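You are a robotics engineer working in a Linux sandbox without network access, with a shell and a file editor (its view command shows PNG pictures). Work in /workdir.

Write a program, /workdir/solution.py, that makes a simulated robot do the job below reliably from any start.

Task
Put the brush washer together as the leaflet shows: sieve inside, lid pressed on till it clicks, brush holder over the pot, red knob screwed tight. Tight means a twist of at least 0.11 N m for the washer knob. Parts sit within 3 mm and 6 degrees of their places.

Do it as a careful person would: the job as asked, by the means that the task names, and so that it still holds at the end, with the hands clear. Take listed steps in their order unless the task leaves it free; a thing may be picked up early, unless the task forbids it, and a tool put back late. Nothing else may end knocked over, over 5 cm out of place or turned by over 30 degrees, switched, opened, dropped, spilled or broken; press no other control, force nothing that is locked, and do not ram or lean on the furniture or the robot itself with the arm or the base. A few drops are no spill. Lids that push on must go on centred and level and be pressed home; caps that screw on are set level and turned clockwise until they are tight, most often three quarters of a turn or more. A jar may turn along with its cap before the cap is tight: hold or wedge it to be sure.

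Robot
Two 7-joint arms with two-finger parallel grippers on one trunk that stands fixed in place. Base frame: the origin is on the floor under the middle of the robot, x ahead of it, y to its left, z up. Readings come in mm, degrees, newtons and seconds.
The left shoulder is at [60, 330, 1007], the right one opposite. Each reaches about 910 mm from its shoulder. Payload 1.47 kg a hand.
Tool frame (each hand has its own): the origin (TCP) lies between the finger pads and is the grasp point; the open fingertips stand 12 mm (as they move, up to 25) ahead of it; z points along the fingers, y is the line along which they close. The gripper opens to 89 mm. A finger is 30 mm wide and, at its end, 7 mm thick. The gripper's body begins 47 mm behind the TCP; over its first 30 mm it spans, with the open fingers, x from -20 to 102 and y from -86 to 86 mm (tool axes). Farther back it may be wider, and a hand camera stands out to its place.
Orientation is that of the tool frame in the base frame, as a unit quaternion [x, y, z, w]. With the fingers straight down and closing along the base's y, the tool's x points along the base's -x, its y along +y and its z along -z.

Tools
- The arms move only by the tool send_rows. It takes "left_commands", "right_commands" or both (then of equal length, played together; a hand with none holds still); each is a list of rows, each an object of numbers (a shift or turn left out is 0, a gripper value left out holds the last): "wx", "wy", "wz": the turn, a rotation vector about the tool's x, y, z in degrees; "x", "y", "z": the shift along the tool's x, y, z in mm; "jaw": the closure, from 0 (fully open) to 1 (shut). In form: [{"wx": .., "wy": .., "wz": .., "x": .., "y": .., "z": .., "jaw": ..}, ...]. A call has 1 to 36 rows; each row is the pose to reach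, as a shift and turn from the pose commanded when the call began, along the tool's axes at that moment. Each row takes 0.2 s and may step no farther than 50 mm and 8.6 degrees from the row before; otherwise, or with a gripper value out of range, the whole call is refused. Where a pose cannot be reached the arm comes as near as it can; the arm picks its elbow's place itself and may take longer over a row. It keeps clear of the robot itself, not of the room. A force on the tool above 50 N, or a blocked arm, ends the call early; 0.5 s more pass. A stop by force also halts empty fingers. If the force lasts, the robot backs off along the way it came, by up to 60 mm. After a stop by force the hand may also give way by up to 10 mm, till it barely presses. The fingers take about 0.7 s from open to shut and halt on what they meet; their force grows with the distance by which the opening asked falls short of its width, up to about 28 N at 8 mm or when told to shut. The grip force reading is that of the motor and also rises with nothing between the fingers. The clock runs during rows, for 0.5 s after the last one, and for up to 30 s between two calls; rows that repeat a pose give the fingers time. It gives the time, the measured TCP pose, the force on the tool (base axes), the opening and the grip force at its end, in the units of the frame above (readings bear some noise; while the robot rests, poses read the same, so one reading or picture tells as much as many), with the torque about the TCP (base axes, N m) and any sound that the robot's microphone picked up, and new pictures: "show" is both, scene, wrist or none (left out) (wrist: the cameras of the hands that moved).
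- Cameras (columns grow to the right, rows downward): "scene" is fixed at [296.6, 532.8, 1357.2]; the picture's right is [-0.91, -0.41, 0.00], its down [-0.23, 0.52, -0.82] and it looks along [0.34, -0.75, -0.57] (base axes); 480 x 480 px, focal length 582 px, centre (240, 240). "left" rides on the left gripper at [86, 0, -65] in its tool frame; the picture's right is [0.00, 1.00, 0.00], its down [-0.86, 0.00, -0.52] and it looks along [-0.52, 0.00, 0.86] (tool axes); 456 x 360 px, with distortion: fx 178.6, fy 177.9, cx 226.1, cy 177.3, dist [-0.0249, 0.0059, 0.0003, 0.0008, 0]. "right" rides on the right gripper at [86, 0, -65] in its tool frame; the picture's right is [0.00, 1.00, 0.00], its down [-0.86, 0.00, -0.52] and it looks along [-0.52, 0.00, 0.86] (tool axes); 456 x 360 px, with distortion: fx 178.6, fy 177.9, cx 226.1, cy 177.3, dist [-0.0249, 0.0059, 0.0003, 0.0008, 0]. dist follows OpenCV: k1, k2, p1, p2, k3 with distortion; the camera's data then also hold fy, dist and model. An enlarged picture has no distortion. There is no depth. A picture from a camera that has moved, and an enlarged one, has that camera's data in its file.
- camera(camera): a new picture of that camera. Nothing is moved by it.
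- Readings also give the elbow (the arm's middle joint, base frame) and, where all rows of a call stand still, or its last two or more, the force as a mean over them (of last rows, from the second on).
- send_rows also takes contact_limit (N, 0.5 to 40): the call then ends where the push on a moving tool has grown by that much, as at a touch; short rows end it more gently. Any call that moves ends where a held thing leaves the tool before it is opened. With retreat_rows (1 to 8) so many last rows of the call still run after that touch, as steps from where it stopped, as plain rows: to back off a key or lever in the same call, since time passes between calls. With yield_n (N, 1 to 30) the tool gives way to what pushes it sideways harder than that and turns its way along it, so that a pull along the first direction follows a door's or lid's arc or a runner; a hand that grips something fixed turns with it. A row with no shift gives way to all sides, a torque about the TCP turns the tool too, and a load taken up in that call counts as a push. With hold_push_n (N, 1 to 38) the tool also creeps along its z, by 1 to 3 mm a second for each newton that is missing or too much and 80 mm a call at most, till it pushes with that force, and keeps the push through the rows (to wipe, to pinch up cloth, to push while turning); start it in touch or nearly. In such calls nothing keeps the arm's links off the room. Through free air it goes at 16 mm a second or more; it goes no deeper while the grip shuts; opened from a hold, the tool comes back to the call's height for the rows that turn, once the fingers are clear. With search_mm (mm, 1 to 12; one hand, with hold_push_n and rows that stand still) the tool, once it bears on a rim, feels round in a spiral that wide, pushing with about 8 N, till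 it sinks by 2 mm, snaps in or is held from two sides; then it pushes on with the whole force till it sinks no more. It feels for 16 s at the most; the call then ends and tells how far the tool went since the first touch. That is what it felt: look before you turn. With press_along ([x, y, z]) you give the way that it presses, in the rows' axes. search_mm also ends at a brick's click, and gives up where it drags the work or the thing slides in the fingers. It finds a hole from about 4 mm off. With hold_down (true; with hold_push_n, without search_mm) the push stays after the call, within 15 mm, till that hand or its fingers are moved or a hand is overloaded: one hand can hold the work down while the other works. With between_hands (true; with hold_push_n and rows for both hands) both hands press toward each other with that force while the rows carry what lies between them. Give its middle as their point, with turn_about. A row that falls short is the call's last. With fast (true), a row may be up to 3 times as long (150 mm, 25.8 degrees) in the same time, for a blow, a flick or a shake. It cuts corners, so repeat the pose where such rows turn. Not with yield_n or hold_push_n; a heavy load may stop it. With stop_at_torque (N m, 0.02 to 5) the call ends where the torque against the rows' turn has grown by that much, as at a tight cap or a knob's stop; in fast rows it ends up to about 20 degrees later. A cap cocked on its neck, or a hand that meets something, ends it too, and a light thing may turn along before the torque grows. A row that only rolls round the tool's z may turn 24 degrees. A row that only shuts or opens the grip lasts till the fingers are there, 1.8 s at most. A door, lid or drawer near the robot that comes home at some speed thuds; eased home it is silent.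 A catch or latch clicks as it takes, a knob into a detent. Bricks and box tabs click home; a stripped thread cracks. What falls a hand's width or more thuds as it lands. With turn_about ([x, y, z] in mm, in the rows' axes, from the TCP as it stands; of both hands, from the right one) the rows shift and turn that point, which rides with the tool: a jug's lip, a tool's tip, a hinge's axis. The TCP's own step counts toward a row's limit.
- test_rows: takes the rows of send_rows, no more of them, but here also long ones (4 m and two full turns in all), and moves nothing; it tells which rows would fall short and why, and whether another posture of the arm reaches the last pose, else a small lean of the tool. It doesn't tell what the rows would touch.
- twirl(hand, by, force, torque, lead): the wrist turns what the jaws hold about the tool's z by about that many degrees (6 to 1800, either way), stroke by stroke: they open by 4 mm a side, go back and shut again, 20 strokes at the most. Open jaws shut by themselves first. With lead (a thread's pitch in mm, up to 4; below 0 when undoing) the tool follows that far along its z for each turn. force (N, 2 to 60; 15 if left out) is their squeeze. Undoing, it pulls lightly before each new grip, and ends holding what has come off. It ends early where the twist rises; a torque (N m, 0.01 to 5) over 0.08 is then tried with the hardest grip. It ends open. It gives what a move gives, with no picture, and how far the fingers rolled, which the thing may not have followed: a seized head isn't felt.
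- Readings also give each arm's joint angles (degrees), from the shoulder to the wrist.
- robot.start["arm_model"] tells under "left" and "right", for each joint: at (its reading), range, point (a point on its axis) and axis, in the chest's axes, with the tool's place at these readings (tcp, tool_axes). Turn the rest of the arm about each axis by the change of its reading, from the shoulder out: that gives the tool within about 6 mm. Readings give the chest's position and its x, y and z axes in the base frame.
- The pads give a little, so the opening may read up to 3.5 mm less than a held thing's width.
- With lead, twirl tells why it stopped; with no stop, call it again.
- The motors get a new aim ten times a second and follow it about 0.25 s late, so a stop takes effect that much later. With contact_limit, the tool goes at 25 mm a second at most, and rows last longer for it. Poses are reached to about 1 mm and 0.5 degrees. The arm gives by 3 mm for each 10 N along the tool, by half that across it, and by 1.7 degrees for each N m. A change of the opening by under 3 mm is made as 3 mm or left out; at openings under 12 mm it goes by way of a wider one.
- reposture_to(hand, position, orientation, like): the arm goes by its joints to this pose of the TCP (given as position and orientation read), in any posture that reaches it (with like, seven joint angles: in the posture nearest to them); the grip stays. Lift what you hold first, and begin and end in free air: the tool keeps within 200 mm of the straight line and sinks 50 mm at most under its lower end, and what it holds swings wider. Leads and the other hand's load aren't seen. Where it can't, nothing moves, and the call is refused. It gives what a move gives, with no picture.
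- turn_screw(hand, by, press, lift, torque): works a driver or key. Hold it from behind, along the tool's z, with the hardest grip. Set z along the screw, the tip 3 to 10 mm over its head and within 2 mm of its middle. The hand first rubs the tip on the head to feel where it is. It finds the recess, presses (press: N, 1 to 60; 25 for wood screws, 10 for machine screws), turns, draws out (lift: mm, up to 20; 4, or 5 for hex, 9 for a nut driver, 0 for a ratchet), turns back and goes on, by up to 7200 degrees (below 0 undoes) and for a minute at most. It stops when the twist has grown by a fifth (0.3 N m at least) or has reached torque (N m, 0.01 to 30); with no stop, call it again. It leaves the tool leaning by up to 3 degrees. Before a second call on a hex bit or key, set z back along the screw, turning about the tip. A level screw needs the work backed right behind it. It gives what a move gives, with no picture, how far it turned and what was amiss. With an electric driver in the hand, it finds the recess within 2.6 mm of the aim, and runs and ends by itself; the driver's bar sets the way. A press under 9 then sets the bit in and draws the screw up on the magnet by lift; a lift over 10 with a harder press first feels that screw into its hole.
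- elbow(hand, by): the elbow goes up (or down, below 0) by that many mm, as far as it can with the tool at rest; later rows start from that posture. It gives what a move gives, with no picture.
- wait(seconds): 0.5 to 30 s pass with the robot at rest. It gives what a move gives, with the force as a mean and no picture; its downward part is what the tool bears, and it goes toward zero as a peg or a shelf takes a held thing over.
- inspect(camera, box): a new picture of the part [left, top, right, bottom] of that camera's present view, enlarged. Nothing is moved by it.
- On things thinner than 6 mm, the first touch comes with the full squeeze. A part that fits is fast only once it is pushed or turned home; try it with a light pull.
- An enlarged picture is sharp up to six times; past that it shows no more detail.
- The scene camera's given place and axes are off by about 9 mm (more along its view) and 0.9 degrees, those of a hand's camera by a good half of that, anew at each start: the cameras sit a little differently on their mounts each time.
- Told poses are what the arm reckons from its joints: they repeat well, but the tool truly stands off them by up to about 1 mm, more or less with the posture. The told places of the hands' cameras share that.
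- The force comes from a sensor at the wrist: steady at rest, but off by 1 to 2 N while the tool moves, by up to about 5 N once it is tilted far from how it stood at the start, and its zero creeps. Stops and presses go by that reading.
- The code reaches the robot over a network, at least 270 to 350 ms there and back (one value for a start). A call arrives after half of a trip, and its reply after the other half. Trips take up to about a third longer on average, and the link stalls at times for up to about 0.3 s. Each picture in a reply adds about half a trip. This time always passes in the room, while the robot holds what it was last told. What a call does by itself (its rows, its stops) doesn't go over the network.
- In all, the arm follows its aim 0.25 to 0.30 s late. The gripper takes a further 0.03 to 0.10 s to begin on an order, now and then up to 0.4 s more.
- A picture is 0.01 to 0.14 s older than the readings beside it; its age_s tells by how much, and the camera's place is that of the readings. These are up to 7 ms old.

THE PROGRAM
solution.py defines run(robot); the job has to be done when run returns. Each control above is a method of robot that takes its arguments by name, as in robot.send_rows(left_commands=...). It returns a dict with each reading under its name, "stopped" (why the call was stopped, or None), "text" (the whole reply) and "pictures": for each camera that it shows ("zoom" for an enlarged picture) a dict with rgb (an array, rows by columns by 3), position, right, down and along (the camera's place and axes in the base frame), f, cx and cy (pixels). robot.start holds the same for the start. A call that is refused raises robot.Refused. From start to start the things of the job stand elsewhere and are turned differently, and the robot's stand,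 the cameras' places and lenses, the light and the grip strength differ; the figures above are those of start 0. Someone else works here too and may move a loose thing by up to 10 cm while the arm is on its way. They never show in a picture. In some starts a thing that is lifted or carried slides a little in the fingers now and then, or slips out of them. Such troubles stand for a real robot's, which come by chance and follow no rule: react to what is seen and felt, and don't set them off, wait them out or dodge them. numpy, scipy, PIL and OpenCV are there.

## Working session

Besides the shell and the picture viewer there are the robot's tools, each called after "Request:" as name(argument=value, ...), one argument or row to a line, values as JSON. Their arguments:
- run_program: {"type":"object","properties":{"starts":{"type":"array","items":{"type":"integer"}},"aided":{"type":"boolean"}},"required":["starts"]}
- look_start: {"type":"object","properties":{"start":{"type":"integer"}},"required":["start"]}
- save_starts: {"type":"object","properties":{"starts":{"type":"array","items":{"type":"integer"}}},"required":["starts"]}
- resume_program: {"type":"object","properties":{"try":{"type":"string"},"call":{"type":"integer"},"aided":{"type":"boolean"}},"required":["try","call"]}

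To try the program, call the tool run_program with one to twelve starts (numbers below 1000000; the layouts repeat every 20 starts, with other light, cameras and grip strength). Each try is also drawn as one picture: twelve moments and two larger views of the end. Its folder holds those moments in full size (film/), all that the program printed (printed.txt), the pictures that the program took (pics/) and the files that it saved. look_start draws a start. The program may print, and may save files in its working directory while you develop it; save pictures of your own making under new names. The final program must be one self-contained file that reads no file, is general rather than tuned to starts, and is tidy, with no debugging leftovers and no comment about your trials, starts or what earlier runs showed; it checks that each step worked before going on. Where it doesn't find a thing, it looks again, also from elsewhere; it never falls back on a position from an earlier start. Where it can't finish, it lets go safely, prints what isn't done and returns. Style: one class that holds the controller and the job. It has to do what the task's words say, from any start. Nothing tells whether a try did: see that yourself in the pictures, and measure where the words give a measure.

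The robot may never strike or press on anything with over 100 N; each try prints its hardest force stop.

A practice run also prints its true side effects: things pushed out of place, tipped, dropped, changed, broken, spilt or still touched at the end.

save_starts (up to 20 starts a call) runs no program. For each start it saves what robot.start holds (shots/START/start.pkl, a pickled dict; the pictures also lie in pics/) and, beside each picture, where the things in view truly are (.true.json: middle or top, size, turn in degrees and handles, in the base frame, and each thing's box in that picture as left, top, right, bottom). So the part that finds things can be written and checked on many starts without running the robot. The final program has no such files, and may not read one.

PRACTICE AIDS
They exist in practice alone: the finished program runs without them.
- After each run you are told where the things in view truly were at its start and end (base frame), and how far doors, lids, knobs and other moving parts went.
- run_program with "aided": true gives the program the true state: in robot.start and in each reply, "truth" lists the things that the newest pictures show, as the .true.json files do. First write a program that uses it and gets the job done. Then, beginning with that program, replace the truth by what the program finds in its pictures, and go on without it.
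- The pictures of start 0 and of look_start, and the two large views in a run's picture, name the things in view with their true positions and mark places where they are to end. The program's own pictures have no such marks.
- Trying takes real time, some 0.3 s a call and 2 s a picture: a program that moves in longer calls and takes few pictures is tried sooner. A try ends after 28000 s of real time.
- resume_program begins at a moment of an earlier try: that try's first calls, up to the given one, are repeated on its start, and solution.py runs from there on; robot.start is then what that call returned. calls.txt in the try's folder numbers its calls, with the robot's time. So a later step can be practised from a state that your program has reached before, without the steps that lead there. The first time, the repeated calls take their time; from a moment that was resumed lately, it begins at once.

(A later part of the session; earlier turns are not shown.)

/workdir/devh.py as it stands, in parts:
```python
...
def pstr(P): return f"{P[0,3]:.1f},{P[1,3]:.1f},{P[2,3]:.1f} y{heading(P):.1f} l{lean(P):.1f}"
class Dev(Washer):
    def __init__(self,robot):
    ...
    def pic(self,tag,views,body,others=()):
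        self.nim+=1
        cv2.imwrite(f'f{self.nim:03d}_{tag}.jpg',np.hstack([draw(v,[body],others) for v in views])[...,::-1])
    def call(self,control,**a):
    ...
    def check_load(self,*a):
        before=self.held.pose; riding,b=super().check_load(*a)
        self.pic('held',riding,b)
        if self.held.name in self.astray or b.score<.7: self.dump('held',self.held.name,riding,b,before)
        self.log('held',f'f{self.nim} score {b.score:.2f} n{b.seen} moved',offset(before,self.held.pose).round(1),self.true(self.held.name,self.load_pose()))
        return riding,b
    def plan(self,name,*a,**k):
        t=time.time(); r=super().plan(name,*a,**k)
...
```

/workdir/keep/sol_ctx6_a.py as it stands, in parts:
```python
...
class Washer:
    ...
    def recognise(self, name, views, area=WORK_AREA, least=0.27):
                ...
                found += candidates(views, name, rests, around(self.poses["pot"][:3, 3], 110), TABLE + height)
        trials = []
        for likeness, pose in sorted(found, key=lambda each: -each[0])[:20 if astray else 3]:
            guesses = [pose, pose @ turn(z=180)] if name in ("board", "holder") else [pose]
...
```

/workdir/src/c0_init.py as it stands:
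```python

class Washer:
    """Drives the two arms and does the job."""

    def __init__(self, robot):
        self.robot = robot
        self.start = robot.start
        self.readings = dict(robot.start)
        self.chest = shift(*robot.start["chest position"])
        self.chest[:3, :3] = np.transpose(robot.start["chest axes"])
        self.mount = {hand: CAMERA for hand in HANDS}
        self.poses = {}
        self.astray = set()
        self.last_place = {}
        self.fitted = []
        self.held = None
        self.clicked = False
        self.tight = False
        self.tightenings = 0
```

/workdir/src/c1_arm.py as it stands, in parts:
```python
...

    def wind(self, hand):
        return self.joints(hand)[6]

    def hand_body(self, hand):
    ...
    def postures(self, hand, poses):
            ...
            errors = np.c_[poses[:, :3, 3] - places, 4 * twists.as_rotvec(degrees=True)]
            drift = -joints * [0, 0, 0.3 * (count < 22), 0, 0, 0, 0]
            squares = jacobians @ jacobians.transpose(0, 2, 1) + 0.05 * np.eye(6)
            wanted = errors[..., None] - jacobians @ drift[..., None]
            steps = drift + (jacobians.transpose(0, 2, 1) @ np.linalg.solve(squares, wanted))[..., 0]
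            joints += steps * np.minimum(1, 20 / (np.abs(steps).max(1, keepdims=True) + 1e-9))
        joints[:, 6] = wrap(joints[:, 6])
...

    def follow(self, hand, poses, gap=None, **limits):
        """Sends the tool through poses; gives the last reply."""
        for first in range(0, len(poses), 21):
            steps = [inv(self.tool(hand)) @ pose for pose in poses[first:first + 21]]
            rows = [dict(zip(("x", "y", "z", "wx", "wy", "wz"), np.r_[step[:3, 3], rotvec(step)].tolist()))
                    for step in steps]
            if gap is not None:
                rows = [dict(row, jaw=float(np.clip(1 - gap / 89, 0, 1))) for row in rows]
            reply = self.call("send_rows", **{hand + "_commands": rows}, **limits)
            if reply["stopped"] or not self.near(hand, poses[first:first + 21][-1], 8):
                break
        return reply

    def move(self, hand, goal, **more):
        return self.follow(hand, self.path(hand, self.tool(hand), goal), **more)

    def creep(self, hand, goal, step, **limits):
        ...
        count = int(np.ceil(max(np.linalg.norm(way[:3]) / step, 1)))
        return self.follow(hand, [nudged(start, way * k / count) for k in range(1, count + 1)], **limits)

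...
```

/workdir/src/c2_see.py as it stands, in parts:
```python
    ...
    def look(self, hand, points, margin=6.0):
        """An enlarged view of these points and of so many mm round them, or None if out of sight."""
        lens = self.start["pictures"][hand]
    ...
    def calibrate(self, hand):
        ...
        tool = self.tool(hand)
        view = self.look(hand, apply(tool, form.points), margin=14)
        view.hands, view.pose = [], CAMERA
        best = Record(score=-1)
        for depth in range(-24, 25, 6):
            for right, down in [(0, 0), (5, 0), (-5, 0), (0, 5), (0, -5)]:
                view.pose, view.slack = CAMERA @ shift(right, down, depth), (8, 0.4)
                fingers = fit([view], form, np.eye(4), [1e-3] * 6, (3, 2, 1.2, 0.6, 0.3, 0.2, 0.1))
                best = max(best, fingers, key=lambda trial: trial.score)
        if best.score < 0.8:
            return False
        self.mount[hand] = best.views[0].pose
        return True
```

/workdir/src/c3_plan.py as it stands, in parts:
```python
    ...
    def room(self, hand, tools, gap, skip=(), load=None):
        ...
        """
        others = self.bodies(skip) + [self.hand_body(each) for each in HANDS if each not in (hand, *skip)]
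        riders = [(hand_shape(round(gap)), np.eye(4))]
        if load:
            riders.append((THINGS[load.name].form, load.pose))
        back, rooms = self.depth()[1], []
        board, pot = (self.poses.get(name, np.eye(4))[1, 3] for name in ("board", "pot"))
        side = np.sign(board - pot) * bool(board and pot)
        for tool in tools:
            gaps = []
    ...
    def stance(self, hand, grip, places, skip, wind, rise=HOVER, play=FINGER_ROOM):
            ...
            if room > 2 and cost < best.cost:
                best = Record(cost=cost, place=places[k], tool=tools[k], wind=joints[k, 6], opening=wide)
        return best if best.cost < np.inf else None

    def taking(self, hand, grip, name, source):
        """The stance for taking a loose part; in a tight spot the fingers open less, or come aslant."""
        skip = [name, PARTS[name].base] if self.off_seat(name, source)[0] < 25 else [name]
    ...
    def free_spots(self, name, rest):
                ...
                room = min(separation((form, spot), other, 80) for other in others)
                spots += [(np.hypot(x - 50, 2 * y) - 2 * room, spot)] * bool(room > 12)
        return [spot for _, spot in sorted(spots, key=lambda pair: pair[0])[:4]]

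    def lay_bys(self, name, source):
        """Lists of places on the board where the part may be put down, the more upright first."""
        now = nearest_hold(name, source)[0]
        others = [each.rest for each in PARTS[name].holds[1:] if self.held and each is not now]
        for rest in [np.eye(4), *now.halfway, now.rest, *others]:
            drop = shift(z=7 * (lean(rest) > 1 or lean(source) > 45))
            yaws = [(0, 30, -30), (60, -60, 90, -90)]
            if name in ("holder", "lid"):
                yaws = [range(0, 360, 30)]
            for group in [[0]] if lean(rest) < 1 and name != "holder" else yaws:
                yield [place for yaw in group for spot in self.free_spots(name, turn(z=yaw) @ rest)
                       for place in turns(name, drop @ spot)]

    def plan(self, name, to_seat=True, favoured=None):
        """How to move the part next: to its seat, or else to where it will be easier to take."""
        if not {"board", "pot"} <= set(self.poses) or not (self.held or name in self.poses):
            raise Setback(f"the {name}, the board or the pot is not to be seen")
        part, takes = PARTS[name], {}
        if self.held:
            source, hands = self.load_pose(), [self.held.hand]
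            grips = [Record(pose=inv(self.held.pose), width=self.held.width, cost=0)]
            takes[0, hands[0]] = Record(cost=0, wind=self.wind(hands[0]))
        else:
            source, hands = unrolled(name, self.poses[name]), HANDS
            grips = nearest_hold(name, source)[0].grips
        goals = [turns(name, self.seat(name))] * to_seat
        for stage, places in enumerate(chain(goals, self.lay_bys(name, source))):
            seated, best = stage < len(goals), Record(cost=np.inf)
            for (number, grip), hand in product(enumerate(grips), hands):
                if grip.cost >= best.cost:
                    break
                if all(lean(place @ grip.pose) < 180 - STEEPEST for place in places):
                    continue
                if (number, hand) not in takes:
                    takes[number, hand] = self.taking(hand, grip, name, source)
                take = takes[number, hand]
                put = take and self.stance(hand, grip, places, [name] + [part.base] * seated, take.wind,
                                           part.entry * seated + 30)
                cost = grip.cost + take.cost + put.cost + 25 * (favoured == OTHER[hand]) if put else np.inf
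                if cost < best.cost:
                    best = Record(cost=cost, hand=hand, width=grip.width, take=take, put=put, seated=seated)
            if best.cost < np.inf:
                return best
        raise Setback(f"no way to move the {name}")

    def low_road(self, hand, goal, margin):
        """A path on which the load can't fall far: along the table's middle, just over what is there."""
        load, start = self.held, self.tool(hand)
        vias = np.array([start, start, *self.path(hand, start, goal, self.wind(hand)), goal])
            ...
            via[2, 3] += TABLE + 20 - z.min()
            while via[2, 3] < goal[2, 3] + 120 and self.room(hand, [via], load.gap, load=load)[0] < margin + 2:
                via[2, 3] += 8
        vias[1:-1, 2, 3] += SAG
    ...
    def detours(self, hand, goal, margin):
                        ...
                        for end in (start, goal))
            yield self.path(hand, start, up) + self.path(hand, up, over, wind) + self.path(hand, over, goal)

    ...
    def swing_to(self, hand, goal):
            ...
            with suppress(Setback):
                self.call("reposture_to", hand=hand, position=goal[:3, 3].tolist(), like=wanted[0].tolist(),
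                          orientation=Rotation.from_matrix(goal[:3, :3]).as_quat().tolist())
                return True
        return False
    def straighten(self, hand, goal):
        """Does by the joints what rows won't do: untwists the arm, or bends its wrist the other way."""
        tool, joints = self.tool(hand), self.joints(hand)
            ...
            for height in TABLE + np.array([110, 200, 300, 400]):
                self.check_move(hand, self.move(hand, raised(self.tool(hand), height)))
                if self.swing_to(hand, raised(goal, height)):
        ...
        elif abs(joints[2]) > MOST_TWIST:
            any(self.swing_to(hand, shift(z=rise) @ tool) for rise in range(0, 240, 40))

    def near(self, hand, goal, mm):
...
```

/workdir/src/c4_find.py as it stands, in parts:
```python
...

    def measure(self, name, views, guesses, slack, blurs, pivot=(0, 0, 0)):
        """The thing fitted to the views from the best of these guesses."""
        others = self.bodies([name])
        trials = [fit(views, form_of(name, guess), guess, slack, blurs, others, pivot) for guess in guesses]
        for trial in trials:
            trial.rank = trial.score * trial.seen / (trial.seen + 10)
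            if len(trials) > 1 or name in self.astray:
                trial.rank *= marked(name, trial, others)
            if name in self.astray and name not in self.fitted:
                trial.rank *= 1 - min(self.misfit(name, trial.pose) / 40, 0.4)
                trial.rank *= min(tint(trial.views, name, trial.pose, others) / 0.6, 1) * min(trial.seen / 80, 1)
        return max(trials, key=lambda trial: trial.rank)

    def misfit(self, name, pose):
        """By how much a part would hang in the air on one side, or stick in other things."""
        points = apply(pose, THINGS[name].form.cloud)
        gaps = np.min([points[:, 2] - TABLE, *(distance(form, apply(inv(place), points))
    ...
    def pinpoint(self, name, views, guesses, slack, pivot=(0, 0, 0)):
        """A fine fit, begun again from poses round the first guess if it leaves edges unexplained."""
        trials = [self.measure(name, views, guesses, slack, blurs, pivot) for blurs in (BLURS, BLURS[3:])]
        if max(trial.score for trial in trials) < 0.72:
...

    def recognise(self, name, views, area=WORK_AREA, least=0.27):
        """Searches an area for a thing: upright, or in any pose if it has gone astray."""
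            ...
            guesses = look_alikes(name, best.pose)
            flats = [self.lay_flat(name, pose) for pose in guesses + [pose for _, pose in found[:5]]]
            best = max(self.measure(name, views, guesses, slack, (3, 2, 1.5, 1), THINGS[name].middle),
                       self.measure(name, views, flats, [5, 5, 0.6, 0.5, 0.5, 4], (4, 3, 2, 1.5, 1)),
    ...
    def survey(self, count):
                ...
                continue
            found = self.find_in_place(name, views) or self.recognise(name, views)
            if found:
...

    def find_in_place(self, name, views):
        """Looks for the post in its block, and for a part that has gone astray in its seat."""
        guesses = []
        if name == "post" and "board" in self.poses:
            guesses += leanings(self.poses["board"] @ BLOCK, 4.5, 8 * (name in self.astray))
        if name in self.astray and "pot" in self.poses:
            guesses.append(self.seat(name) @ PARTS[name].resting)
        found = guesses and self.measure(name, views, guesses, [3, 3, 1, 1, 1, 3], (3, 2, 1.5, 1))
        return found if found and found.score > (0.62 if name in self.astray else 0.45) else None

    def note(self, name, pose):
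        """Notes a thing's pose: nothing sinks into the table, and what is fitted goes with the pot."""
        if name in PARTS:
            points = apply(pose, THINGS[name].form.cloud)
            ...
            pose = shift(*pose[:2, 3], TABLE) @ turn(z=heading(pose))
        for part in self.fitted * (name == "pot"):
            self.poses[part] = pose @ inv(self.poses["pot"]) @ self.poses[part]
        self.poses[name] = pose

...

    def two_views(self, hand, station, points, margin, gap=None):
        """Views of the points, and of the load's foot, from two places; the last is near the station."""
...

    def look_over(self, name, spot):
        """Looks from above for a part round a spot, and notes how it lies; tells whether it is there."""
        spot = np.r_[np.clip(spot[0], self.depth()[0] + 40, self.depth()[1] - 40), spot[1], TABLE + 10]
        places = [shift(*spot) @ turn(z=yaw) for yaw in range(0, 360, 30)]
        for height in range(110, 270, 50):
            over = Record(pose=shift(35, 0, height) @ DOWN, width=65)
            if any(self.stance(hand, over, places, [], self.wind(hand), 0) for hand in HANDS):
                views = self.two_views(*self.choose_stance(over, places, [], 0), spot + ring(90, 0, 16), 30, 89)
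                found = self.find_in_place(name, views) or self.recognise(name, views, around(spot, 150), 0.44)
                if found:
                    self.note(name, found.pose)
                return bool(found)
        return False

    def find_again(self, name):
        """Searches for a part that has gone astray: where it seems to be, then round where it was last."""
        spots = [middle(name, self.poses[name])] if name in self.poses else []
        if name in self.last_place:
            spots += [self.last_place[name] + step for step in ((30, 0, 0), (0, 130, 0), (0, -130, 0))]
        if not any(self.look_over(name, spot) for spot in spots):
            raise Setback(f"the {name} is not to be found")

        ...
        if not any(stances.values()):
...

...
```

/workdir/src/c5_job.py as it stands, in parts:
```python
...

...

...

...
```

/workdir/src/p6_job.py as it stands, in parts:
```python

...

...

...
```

```bash
cd /workdir && cat > /tmp/e.py <<'EOF'
from ed import *
sub('p5_','"""Some evenly spread points on the level edges that a thing shows from above, and their ways."""','"""Evenly spread points on the level edges that a thing shows from above, and their ways."""')
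# ---------- p6
sub('p6_','''

def hold(''','''

# ---- the parts and how they are held ----

def hold(''')
sub('p6_','''    for (number, point), flip, tilt in product(enumerate(points), flips, range(-slant, slant + 1, 10)):
''','''    tilts = range(-slant, slant + 1, 10)
    for (number, point), flip, tilt in product(enumerate(points), flips, tilts):
''')
sub('p6_','''        grips += [Record(pose=inv(rest) @ pose, width=width, cost=6 * number + abs(tilt) + 6 * shallower)
                  for shallower, pose in enumerate(poses)]''','''        grips += [Record(pose=inv(rest) @ pose, width=width, cost=6 * (number + higher) + abs(tilt))
                  for higher, pose in enumerate(poses)]''')
sub('p6_','''mouth=ring(16, 48, x=SOCKET_AXIS), foot=ring(9, 0),
        entry=40,''','''mouth=ring(16, 48, x=SOCKET_AXIS),
        foot=ring(9, 0), entry=40,''')
sub('p6_','''               hold("holder", 12, HOLDER_END, 20, tip=(-90, 0, 0), halfway=[(-45, 0, 0), (-52, 0, 0)]),
               hold("holder", 18, HOLDER_END, 60, tip=(0, 180, 0), halfway=pitches(-55, -68, -78))]),''','''               hold("holder", 12, HOLDER_END, 20, tip=(-90, 0, 0),
                    halfway=[(-45, 0, 0), (-52, 0, 0)]),
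               hold("holder", 18, HOLDER_END, 60, tip=(0, 180, 0),
                    halfway=pitches(-55, -68, -78))]),''')
s=open('src/p6_job.py').read()
a=s.index('LEANS = '); b=s.index('\n\n\ndef turns')
s=s[:a]+'''LEANS = {"post": (4, 8), "holder": (12, 4), "knob": (25, 6)}  # how much, and in how many ways
BLOCK = shift(-100, 40, 6)  # where the post stands on the board
ON_THE_POT = 50, 79, 96  # heights at which a fallen part may come to lie
SNUG, TIGHT = 0.07, 0.17  # twists on the knob, in N m
POST_PLAY, STRAIGHT = 3.5, 2.5  # how far the post turns in its socket, and the holder may be off
SIDESTEPS = [(0, 0), (-20, 0), (0, 35), (0, -35), (-60, 25), (-60, -25), (-20, 60), (-20, -60),
             (45, 45), (45, -45)]  # where the hand may go for a second view
ROUNDS = 24  # how often the job is taken up again after a setback'''+s[b:]
open('src/p6_job.py','w').write(s)
# ---------- c0
open('src/c0_init.py','w').write('''

class Washer:
    """Drives the two arms and does the job."""

    def __init__(self, robot):
        self.robot = robot
        self.start = robot.start
        self.readings = dict(robot.start)
        self.chest = shift(*robot.start["chest position"])
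        self.chest[:3, :3] = np.transpose(robot.start["chest axes"])
        self.mount = {hand: CAMERA for hand in HANDS}
        self.poses = {}  # of the things that have been seen and are not held
        self.astray = set()  # parts that may lie anywhere and anyhow
        self.last_place = {}
        self.fitted = []
        self.held = None
        self.clicked = False
        self.tight = False
        self.tightenings = 0
''')
# ---------- c1
sub('c1_','''            steps = drift + (jacobians.transpose(0, 2, 1) @ np.linalg.solve(squares, wanted))[..., 0]
''','''            steps = (jacobians.transpose(0, 2, 1) @ np.linalg.solve(squares, wanted))[..., 0]
            steps += drift
''')
sub('c1_','''            drift = -joints * [0, 0, 0.3 * (count < 22), 0, 0, 0, 0]
''','''            drift = -joints * [0, 0, 0.3 if count < 22 else 0, 0, 0, 0, 0]
''')
method('c1_','follow','''
    def follow(self, hand, poses, gap=None, **limits):
        """Sends the tool through poses; gives the last reply."""
        for first in range(0, len(poses), 21):
            batch, rows = poses[first:first + 21], []
            for pose in batch:
                step = inv(self.tool(hand)) @ pose
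                numbers = np.r_[step[:3, 3], rotvec(step)].tolist()
                rows.append(dict(zip(("x", "y", "z", "wx", "wy", "wz"), numbers)))
                if gap is not None:
                    rows[-1]["jaw"] = float(np.clip(1 - gap / 89, 0, 1))
            reply = self.call("send_rows", **{hand + "_commands": rows}, **limits)
            if reply["stopped"] or not self.near(hand, batch[-1], 8):
                break
        return reply
''')
sub('c1_','''        return self.follow(hand, [nudged(start, way * k / count) for k in range(1, count + 1)], **limits)''','''        poses = [nudged(start, way * k / count) for k in range(1, count + 1)]
        return self.follow(hand, poses, **limits)''')
sub('c1_','''    def wind(self, hand):
''','''    def wind(self, hand):
        """How far the wrist is rolled."""
''')
sub('c2_','"""An enlarged view of these points and of so many mm round them, or None if out of sight."""','"""An enlarged view of these points and so many mm round them, or None if out of sight."""')
sub('c2_','''        view = self.look(hand, apply(tool, form.points), margin=14)
        view.hands, view.pose = [], CAMERA
        best = Record(score=-1)
        for depth in range(-24, 25, 6):
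            for right, down in [(0, 0), (5, 0), (-5, 0), (0, 5), (0, -5)]:
                view.pose, view.slack = CAMERA @ shift(right, down, depth), (8, 0.4)
                fingers = fit([view], form, np.eye(4), [1e-3] * 6, (3, 2, 1.2, 0.6, 0.3, 0.2, 0.1))
                best = max(best, fingers, key=lambda trial: trial.score)
        if best.score < 0.8:
            return False
        self.mount[hand] = best.views[0].pose
        return True''','''        view = self.look(hand, apply(tool, form.points), margin=14)
        trials = []
        for depth, step in product(range(-24, 25, 6), [(0, 0), (5, 0), (-5, 0), (0, 5), (0, -5)]):
            guess = changed(view, pose=CAMERA @ shift(*step, depth), hands=[], slack=(8, 0.4))
            trials.append(fit([guess], form, np.eye(4), [1e-3] * 6, (3, 2, 1.2, 0.6, 0.3, 0.2, 0.1)))
        best = max(trials, key=lambda trial: trial.score)
        if best.score > 0.8:
            self.mount[hand] = best.views[0].pose'''.replace("            trials.append(fit([guess], form, np.eye(4), [1e-3] * 6, (3, 2, 1.2, 0.6, 0.3, 0.2, 0.1)))\n","            trials.append(fit([guess], form, np.eye(4), [1e-3] * 6, blurs))\n").replace("        trials = []\n","        trials, blurs = [], (3, 2, 1.2, 0.6, 0.3, 0.2, 0.1)\n"))
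# ---------- c3
sub('c3_','''        others = self.bodies(skip) + [self.hand_body(each) for each in HANDS if each not in (hand, *skip)]
''','''        others = self.bodies(skip)
        if OTHER[hand] not in skip:
            others.append(self.hand_body(OTHER[hand]))
''')
sub('c3_','''        side = np.sign(board - pot) * bool(board and pot)
''','''        side = np.sign(board - pot) if board and pot else 0
''')
sub('c3_','''                best = Record(cost=cost, place=places[k], tool=tools[k], wind=joints[k, 6], opening=wide)''','''                best = Record(cost=cost, place=places[k], tool=tools[k], wind=joints[k, 6],
                              opening=wide)''')
sub('c3_','''        """The stance for taking a loose part; in a tight spot the fingers open less, or come aslant."""''','''        """The stance for taking a part; in a tight spot the fingers open less, or come aslant."""''')
sub('c3_','''                spots += [(np.hypot(x - 50, 2 * y) - 2 * room, spot)] * bool(room > 12)
''','''                if room > 12:
                    spots.append((np.hypot(x - 50, 2 * y) - 2 * room, spot))
''')
method('c3_','lay_bys','''
    def lay_bys(self, name, source):
        """Lists of places on the board where the part may be put down, the more upright first."""
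        now = nearest_hold(name, source)[0]
        others = [each.rest for each in PARTS[name].holds[1:] if self.held and each is not now]
        for rest in [np.eye(4), *now.halfway, now.rest, *others]:
            drop = shift(z=7 if lean(rest) > 1 or lean(source) > 45 else 0)
            if name != "holder" and lean(rest) < 1:
                groups = [[0]]
            elif name in ("holder", "lid"):
                groups = [range(0, 360, 30)]
            else:
                groups = [(0, 30, -30), (60, -60, 90, -90)]
            for yaws in groups:
                yield [place for yaw in yaws for spot in self.free_spots(name, turn(z=yaw) @ rest)
                       for place in turns(name, drop @ spot)]
''')
method('c3_','plan','''
    def plan(self, name, to_seat=True, favoured=None):
        """How to move the part next: to its seat, or else to where it will be easier to take."""
        if self.held:
            source, hands = self.load_pose(), [self.held.hand]
            grips = [Record(pose=inv(self.held.pose), width=self.held.width, cost=0)]
            takes = {(0, hands[0]): Record(cost=0, wind=self.wind(hands[0]))}
        elif name in self.poses:
            source, hands = unrolled(name, self.poses[name]), HANDS
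            grips, takes = nearest_hold(name, source)[0].grips, {}
        else:
            raise Setback(f"the {name} is not to be seen")
        seats = [turns(name, self.seat(name))] if to_seat else []
        for stage, places in enumerate(chain(seats, self.lay_bys(name, source))):
            seated, best = stage < len(seats), Record(cost=np.inf)
            skip, rise = ([name, PARTS[name].base], PARTS[name].entry) if seated else ([name], 0)
            for (number, grip), hand in product(enumerate(grips), hands):
                if grip.cost >= best.cost:
                    break
                if all(lean(place @ grip.pose) < 180 - STEEPEST for place in places):
                    continue
                if (number, hand) not in takes:
                    takes[number, hand] = self.taking(hand, grip, name, source)
                take = takes[number, hand]
                put = take and self.stance(hand, grip, places, skip, take.wind, rise + 30)
                if not put:
                    continue
                cost = grip.cost + take.cost + put.cost + (25 if favoured == OTHER[hand] else 0)
                if cost < best.cost:
                    best = Record(cost=cost, hand=hand, width=grip.width, take=take, put=put,
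                                  seated=seated)
            if best.cost < np.inf:
                return best
        raise Setback(f"no way to move the {name}")
''')
sub('c3_','''"""A path on which the load can't fall far: along the table's middle, just over what is there."""''','''"""A path that keeps the load away from the table's edges and just over what is there."""''')
sub('c3_','''            while via[2, 3] < goal[2, 3] + 120 and self.room(hand, [via], load.gap, load=load)[0] < margin + 2:
''','''            while (via[2, 3] < goal[2, 3] + 120
                   and self.room(hand, [via], load.gap, load=load)[0] < margin + 2):
''')
sub('c3_','''            yield self.path(hand, start, up) + self.path(hand, up, over, wind) + self.path(hand, over, goal)''','''            yield (self.path(hand, start, up) + self.path(hand, up, over, wind)
                   + self.path(hand, over, goal))''')
sub('c3_','''                self.call("reposture_to", hand=hand, position=goal[:3, 3].tolist(), like=wanted[0].tolist(),
                          orientation=Rotation.from_matrix(goal[:3, :3]).as_quat().tolist())''','''                self.call("reposture_to", hand=hand, position=goal[:3, 3].tolist(),
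                          orientation=Rotation.from_matrix(goal[:3, :3]).as_quat().tolist(),
                          like=wanted[0].tolist())''')
sub('c3_','''"""Does by the joints what rows won't do: untwists the arm, or bends its wrist the other way."""''','''"""Does what rows won't do: bends the wrist the other way, or untwists the arm."""''')
sub('c3_','''            any(self.swing_to(hand, shift(z=rise) @ tool) for rise in range(0, 240, 40))
''','''            for rise in range(0, 240, 40):
                if self.swing_to(hand, shift(z=rise) @ tool):
                    return
''')
method('c3_','check_move','''
    def check_grip(self, hand):
        load = self.load(hand)
        if load and self.gap(hand) < load.gap - 2:
            raise Setback(f"the {load.name} has slipped")

    def check_move(self, hand, reply):
        """Makes sure that a move through free air ran to its end, with the load still gripped."""
        self.check_grip(hand)
        if reply["stopped"]:
            raise Setback(f"the {hand} arm was stopped")
''')
sub('c5_','''self.check_move(hand, {"stopped": None})''','self.check_grip(hand)')
# ---------- c4
method('c4_','measure','''
    def measure(self, name, views, guesses, slack, blurs, pivot=(0, 0, 0)):
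        """The thing fitted to the views from the best of these guesses."""
        others, trials = self.bodies([name]), []
        for guess in guesses:
            trial = fit(views, form_of(name, guess), guess, slack, blurs, others, pivot)
            trial.rank = trial.score * trial.seen / (trial.seen + 10)
            if len(guesses) > 1 or name in self.astray:
                trial.rank *= marked(name, trial, others)
            if name in self.astray and name not in self.fitted:
                trial.rank *= 1 - min(self.misfit(name, trial.pose) / 40, 0.4)
                trial.rank *= min(tint(trial.views, name, trial.pose, others) / 0.6, 1)
                trial.rank *= min(trial.seen / 80, 1)
            trials.append(trial)
        return max(trials, key=lambda trial: trial.rank)
''')
sub('c4_','''"""A fine fit, begun again from poses round the first guess if it leaves edges unexplained."""
        trials = [self.measure(name, views, guesses, slack, blurs, pivot) for blurs in (BLURS, BLURS[3:])]''','''"""A fine fit, begun again round the first guess if it leaves many edges unexplained."""
        trials = [self.measure(name, views, guesses, slack, blurs, pivot)
                  for blurs in (BLURS, BLURS[3:])]''')
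method('c4_','recognise','''
    def sightings(self, name, views, area):
        """Where the views hint at a thing, best first; a stray part may lie anyhow, or on the pot."""
        rests, floor = [np.eye(4)], TABLE
        if name in PARTS:
            area, floor = (np.clip(area[0], *self.depth()), area[1]), TABLE + 5
        if name in self.astray:
            rests = THINGS[name].falls if name == "post" else rests + THINGS[name].falls
        found = candidates(views, name, rests, area, floor)
        if name in self.astray:
            pot = self.poses["pot"][:2, 3]
            if all(low - 100 < at < high + 100 for at, (low, high) in zip(pot, area)):
                for height in ON_THE_POT:
                    found += candidates(views, name, rests, around(pot, 110), TABLE + height)
        return sorted(found, key=lambda each: -each[0])

    def recognise(self, name, views, area=WORK_AREA, least=0.27):
        """The best fit of a thing in an area, or None if it ranks under least."""
        if not views:
            return None
        slack, pivot, count = [5, 5, 0.6, 0.1, 0.1, 4], (0, 0, 0), 3
        if name in self.astray:
            slack, pivot, count = [5, 5, 4, 6, 6, 8], THINGS[name].middle, 20
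        elif name in PARTS:
            slack = [5, 5, 4, 3, 3, 4]
        trials, found, blurs = [], self.sightings(name, views, area), (4, 3, 2, 1.5, 1)
        for likeness, pose in found[:count]:
            guesses = [pose, pose @ turn(z=180)] if name in ("board", "holder") else [pose]
            trials.append(self.measure(name, views, guesses, slack, blurs, pivot))
            trials[-1].rank *= likeness ** 0.5
        best = max(trials, key=lambda trial: trial.rank)
        if name in self.astray:
            guesses = look_alikes(name, best.pose)
            flats = [self.lay_flat(name, pose) for pose in guesses + [pose for _, pose in found[:5]]]
            best = max(self.measure(name, views, guesses, slack, blurs[1:], pivot),
                       self.measure(name, views, flats, [5, 5, 0.6, 0.5, 0.5, 4], blurs),
                       key=lambda trial: trial.rank)
        return best if best.rank > least else None
'''.replace('"""Where the views hint at a thing, best first; a stray part may lie anyhow, or on the pot."""','"""Poses that the views hint at, best first; a stray part may be tipped, or on the pot."""').replace('''            flats = [self.lay_flat(name, pose) for pose in guesses + [pose for _, pose in found[:5]]]
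''','''            flats = guesses + [pose for _, pose in found[:5]]
            flats = [self.lay_flat(name, pose) for pose in flats]
'''))
method('c4_','survey','''
    def overview(self, count):
        """Views of the table from both hands; if they are empty, from other places each time."""
        x, y = [(450, 200), (400, 260), (500, 150)][count % 3]
        if not self.held:
            for hand in sorted(HANDS, key=lambda hand: HANDS[hand] * self.tool(hand)[1, 3]):
                side = HANDS[hand]
                self.travel(hand, shift(x, side * y - 20, 1080) @ turn(z=side * 5) @ DOWN, 89)
                if self.mount[hand] is CAMERA:
                    self.calibrate(hand)
        spans = [(-440, -130), (-180, 130), (80, 400)] if self.poses else [(-430, 20), (-60, 390)]
        views = [self.look(hand, list(product(self.depth(), span, [TABLE])), 0)
                 for hand in HANDS for span in spans]
        return [changed(view, slack=(0.7, 0.25)) for view in views if view]

    def survey(self, count):
        """Notes where the board, the pot and the loose parts are; with a load, only the pot."""
        views = self.overview(count)
        names = ["pot"] if self.held else ["board", "pot", "post", "sieve", "lid", "holder", "knob"]
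        for name in names:
            if name in self.fitted:
                continue
            found = self.find_in_place(name, views) or self.recognise(name, views)
            if found:
                self.note(name, found.pose)
            elif name in PARTS:
                self.poses.pop(name, None)
            elif name not in self.poses:
                raise Setback(f"the {name} is not to be seen")
''')
method('c4_','find_in_place','''
    def find_in_place(self, name, views):
        """Looks for the post in its block, and for a part that has gone astray in its seat."""
        guesses, astray = [], name in self.astray
        if name == "post":
            guesses += leanings(self.poses["board"] @ BLOCK, 4.5, 8 if astray else 0)
        if astray:
            guesses.append(self.seat(name) @ PARTS[name].resting)
        if not guesses:
            return None
        found = self.measure(name, views, guesses, [3, 3, 1, 1, 1, 3], (3, 2, 1.5, 1))
        return found if found.score > (0.62 if astray else 0.45) else None
''')
sub('c4_','''"""Notes a thing's pose: nothing sinks into the table, and what is fitted goes with the pot."""''','''"""Notes a thing's pose: nothing sinks into the table, and fitted parts go with the pot."""''')
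sub('c4_','''        for part in self.fitted * (name == "pot"):
            self.poses[part] = pose @ inv(self.poses["pot"]) @ self.poses[part]
''','''        if name == "pot":
            for part in self.fitted:
                self.poses[part] = pose @ inv(self.poses["pot"]) @ self.poses[part]
''')
method('c4_','two_views','''
    def viewpoints(self, hand, station, points, gap):
        """Two tool poses well apart from which the points show; the second is near the station."""
        ahead = turn(z=heading(station @ turn(z=90)) - 90)[:3, :2]
        poses = np.array([shift(z=rise) @ shift(*ahead @ step) @ station
                          for rise in (0, 40) for step in SIDESTEPS])
        sights = np.array([self.in_sight(hand, pose, points, gap) for pose in poses])
        sagged = shift(z=-SAG) @ poses if self.held else poses
        merits = (np.minimum(self.postures(hand, poses)[1], 4) + 20 * sights / (sights.max() + 0.01)
                  + 3 * np.minimum(self.room(hand, sagged, gap, load=self.load(hand)), 10))
        if self.held:
            outward = np.abs((poses @ self.held.pose)[:, 0, 3] - np.mean(self.depth()))
            merits -= 0.15 * np.maximum(outward - 40, 0)
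        places = poses[:, :3, 3]
        last = np.argmax(merits - 0.1 * np.linalg.norm(places - places[0], axis=1))
        apart = np.linalg.norm((places - places[last])[:, :2], axis=1)
        first = np.argmax(merits + 0.3 * np.minimum(apart, 60) - 0.02 * places[:, 2])
        return poses[[first, last]]

    def two_views(self, hand, station, points, margin, gap=None):
        """Views of the points, and of the load's foot, from two places."""
        views = []
        for pose in self.viewpoints(hand, station, points, gap or self.gap(hand)):
            self.travel(hand, pose, gap)
            foot = apply(self.load_pose(), PARTS[self.held.name].foot) if self.held else points
            views.append(self.look(hand, np.vstack([points, foot]), margin))
        return [view for view in views if view]
''')
method('c4_','look_over','''
    def look_over(self, name, spot):
        """Looks from above for a part round a spot and notes its pose; tells if it is there."""
        front, back = self.depth()
        spot = np.r_[np.clip(spot[0], front + 40, back - 40), spot[1], TABLE + 10]
        places = [shift(*spot) @ turn(z=yaw) for yaw in range(0, 360, 30)]
        for height in range(110, 270, 50):
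            over = Record(pose=shift(35, 0, height) @ DOWN, width=65)
            if any(self.stance(hand, over, places, [], self.wind(hand), 0) for hand in HANDS):
                break
        else:
            return False
        hand, tool = self.choose_stance(over, places, [], 0)
        views = self.two_views(hand, tool, spot + ring(90, 0, 16), 30, 89)
        found = (self.find_in_place(name, views)
                 or self.recognise(name, views, around(spot, 150), 0.44))
        if found:
            self.note(name, found.pose)
        return bool(found)
''')
method('c4_','find_again','''
    def find_again(self, name):
        """Searches for a stray part: where it seems to be, then round where it was last."""
        spots = [middle(name, self.poses[name])] if name in self.poses else []
        if name in self.last_place:
            spots += list(self.last_place[name] + [(30, 0, 0), (0, 130, 0), (0, -130, 0)])
        if not any(self.look_over(name, spot) for spot in spots):
            raise Setback(f"the {name} is not to be found")
''')
method('c4_','choose_stance','''
    def choose_stance(self, grip, places, skip, rise=HOVER):
        """The hand with the easier stance and shorter way, and its tool pose; parks the other."""
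        options = []
        for hand in HANDS:
            stance = self.stance(hand, grip, places, skip, self.wind(hand), rise)
            if stance:
                way = np.linalg.norm(offset(self.tool(hand), stance.tool)[:3])
                options.append((stance.cost + 0.05 * way, hand, stance.tool))
        if not options:
            raise Setback("neither hand reaches the place")
        _, hand, tool = min(options)
        self.park(OTHER[hand])
        return hand, tool
''')
sub('c4_','''        views = self.two_views(route.hand, backed(route.take.tool, HOVER), apply(pose, THINGS[name].form.cloud),
                               12, route.take.opening)''','''        views = self.two_views(route.hand, backed(route.take.tool, HOVER),
                               apply(pose, THINGS[name].form.cloud), 12, route.take.opening)''')
sub('c4_','''        points = np.vstack([apply(self.poses[each], THINGS[each].form.cloud) for each in ("pot", name)])
        views = self.two_views(hand, self.tool(hand), points, 8)''','''        clouds = [apply(self.poses[each], THINGS[each].form.cloud) for each in ("pot", name)]
        views = self.two_views(hand, self.tool(hand), np.vstack(clouds), 8)''')
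# ---------- c5
sub('c5_','''        hand, tool = route.hand, route.take.tool
        self.reach_round(hand, tool, route.take.opening)
        if self.open_to(hand, 0)["stopped"] or not max(route.width - 4.5, 1) < self.gap(hand) < route.width + 2:
''','''        """Grips the part and lifts it clear."""
        hand, tool = route.hand, route.take.tool
        self.reach_round(hand, tool, route.take.opening)
        stopped = self.open_to(hand, 0)["stopped"]
        if stopped or not max(route.width - 4.5, 1) < self.gap(hand) < route.width + 2:
''')
sub('c5_','''        self.held = Record(name=name, hand=hand, pose=centring @ inv(self.tool(hand)) @ route.take.place,
                           width=route.width, gap=self.gap(hand), setbacks=0)''','''        self.held = Record(name=name, hand=hand, width=route.width, gap=self.gap(hand), setbacks=0,
                           pose=centring @ inv(self.tool(hand)) @ route.take.place)''')
sub('c5_','''        views = self.two_views(hand, self.tool_for(self.seat(name) @ spin, part.entry + 25), mouth, 14)
''','''        station = self.tool_for(self.seat(name) @ spin, part.entry + 25)
        views = self.two_views(hand, station, mouth, 14)
''')
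sub('c5_','''            self.check_move(hand, self.creep(hand, self.tool_for(place, height), step, contact_limit=6))
''','''            reply = self.creep(hand, self.tool_for(place, height), step, contact_limit=6)
            self.check_move(hand, reply)
''')
sub('c5_','''        self.note("pot", shift(*(self.load_pose() - place)[:2, 3] * self.clicked) @ self.poses["pot"])
''','''        if self.clicked:
            self.note("pot", shift(*(self.load_pose() - place)[:2, 3]) @ self.poses["pot"])
''')
sub('c5_','''"""Takes a part from where and how it lies to its seat, putting it down on the way if need be."""''','''"""Takes a part to its seat however it lies, putting it down on the way if need be."""''')
sub('c5_','''        views = self.two_views(hand, backed(tool, HOVER - 20), apply(self.seat("post"), POST_TOP), 16, opening)
''','''        top = apply(self.seat("post"), POST_TOP)
        views = self.two_views(hand, backed(tool, HOVER - 20), top, 16, opening)
''')
sub('c5_','''        print(f"Not done: {', '.join(undone)}." if undone else "Done: the brush washer is put together.")
''','''        print(f"Not done: {', '.join(undone)}." if undone else "Done: the washer is put together.")
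''')
sub('c5_','''        for count in range(24):
''','''        """Fits the parts in order and tightens the knob; after a setback it looks round anew."""
        for count in range(ROUNDS):
''')
sub('c5_','''                self.astray |= {name} - {None}
''','''                if name:
                    self.astray.add(name)
''')
EOF
python3 /tmp/e.py && ./mk.sh tail.py && awk 'length>100{print FILENAME":"FNR": "$0}' src/*.py | cut -c1-150; grep -n "check_load\|Short\|Dev" t_load.py | head; cat t_load.py | head -30
```

```text
1:"""t_load.py name n : perturbs the in-hand guess of dumped views and checks that check_load gets back"""
29:        try: r,b=m.check_load(d['views'][1:]); e=apply(m.held.pose,foot)-apply(true,foot); sc=b.score
"""t_load.py name n : perturbs the in-hand guess of dumped views and checks that check_load gets back"""
import sys,glob,pickle,time,importlib
import solution as S
from solution import *
np.set_printoptions(precision=1,suppress=True,linewidth=170)
def revive(v):
    v.rgb=v.rgb.astype(np.float32); v.slopes=[cv2.Sobel(v.rgb,cv2.CV_32F,x,1-x,scale=1/8) for x in(1,0)]; v.colours=None; v.open=None; return v
class M(Washer):
    def __init__(s,d,pose):
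        s.d=d; s.V=d['views']; s.form,s.level=s.V[0].hands[0]; s.mount={d['hand']:inv(s.level)@s.V[0].pose}
        s.g=2*abs(s.form.prisms[5].middle[1])-7
        s.held=Record(name=d['name'],hand=d['hand'],pose=pose,gap=s.g,width=s.g); s.astray=set(); s.poses={}
    def tool(s,h): return s.d['tools'][h]
    def gap(s,h): return s.g
    def look(s,*a): 
        s.n=getattr(s,'n',0)+1
        return s.V[0] if s.n==1 else None
name=sys.argv[1]; N=int(sys.argv[2]); rng=np.random.default_rng(1); errs=[]; t0=time.time()
files=sorted(glob.glob(f'runs/02[3-9]*/d*_held_{name}.pkl')+glob.glob(f'runs/0[3-9]*/d*_held_{name}.pkl'))
for f in files[::int(sys.argv[3]) if len(sys.argv)>3 else 1]:
    d=pickle.load(open(f,'rb')); d['views']=[revive(v) for v in d['views']]
    if not d['views'][0].hands: continue
    level=d['views'][0].hands[0][1]; true=inv(level)@d['pose']; out=[]
    foot=PARTS[name].foot.mean(0)
    for k in range(N+1):
        m=M(d,true); pads=shift(z=fingertip(m.g)-8)
        tilt,slide=(0,0) if k==0 else (rng.uniform(-9,9),rng.choice([0,rng.uniform(0,6)]))
        m.held.pose=inv(level)@shift(z=-slide)@level@pads@turn(y=tilt)@inv(pads)@true
        try: r,b=m.check_load(d['views'][1:]); e=apply(m.held.pose,foot)-apply(true,foot); sc=b.score
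        except Setback: e=np.full(3,99.); sc=0
```

```bash
cd /workdir && python3 - <<'EOF'
s=open('devh.py').read()
s=s.replace("before=self.held.pose; riding,b=super().check_load(*a)","before=self.held.pose\n        try: super().check_load(*a)\n        except Setback: self.pic('heldfail',*LAST); raise\n        riding,b=LAST")
s=s.replace("        return riding,b\n","")
s=s.replace("class Dev(Washer):","LAST=[]\n_track=track\ndef track(name,form,views,*a):\n    b=_track(name,form,views,*a); LAST[:]=views,b; return b\nclass Dev(Washer):")
s=s.replace("        self.pic('held',riding,b)","        self.pic('held',riding,b)").replace("        self.nim+=1\n        cv2","        self.nim+=1\n        if views: cv2")
open('devh.py','w').write(s)
s=open('t_load.py').read()
s=s.replace("r,b=m.check_load(d['views'][1:]); e=apply(m.held.pose,foot)-apply(true,foot); sc=b.score","m.check_load(d['views'][1:]); e=apply(m.held.pose,foot)-apply(true,foot); sc=1")
open('t_load.py','w').write(s)
EOF
cat > t_same.py <<'EOF'
"""the tidied vision gives the same numbers as the old one"""
import glob,pickle,importlib.util,numpy as np,cv2
def load(p):
    sp=importlib.util.spec_from_file_location('m',p); m=importlib.util.module_from_spec(sp); sp.loader.exec_module(m); return m
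A,B=load('keep/sol_ctx8_a.py'),load('solution.py')
def revive(v,S):
    v=S.Record(**vars(v)); v.rgb=v.rgb.astype(np.float32); v.slopes=[cv2.Sobel(v.rgb,cv2.CV_32F,x,1-x,scale=1/8) for x in(1,0)]; v.colours=S.colour_maps(v.rgb); v.open=None; return v
for f in sorted(glob.glob('runs/040_start15[145]/rec*.pkl'))[:5]:
    d=pickle.load(open(f,'rb')); out=[]
    for S in A,B:
        w=object.__new__(S.Washer); w.poses=dict(d['poses']); w.fitted=d['fitted']; w.astray={d['name']}; w.held=None
        b=w.recognise(d['name'],[revive(v,S) for v in d['views']]); out.append(b)
    print(f,[b and round(b.rank,4) for b in out],out[0] and np.abs(out[0].pose-out[1].pose).max())
for f in sorted(glob.glob('runs/040_*/d*_held_*.pkl'))[::2][:8]:
    d=pickle.load(open(f,'rb')); out=[]
    for S in A,B:
        V=[revive(v,S) for v in d['views']]; w=object.__new__(S.Washer); form,level=V[0].hands[0]; g=2*abs(form.prisms[5].middle[1])-7
        w.mount={d['hand']:S.inv(level)@V[0].pose}; w.held=S.Record(name=d['name'],hand=d['hand'],pose=d['guess'],gap=g,width=g); w.astray=set(); w.tool=lambda h:d['tools'][h]; w.gap=lambda h:g; w.look=lambda *a:V[0]
        w.check_load(V[1:]); out.append(w.held.pose)
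    print(f,np.abs(out[0]-out[1]).max())
EOF
python3 t_same.py; ./mk.sh devh.py e5.py
```

```text
runs/040_start151/rec145_knob.pkl [np.float64(0.9427), np.float64(0.9427)] 0.0
runs/040_start151/rec150_knob.pkl [np.float64(0.9048), np.float64(0.9048)] 0.0
runs/040_start154/rec152_knob.pkl [np.float64(0.9477), np.float64(0.9477)] 0.0
runs/040_start154/rec157_knob.pkl [np.float64(0.9409), np.float64(0.9409)] 0.0
runs/040_start155/rec039_sieve.pkl [np.float64(0.8262), np.float64(0.8262)] 0.0
runs/040_start149/d003_held_sieve.pkl 0.0
runs/040_start150/d031_held_knob.pkl 0.0
runs/040_start151/d036_held_knob.pkl 0.0
runs/040_start152/d003_held_sieve.pkl 0.0
runs/040_start153/d004_held_sieve.pkl 0.0
runs/040_start154/d036_held_knob.pkl 0.0
runs/040_start155/d009_held_sieve.pkl 0.0
runs/040_start155/d021_held_sieve.pkl 0.0
```

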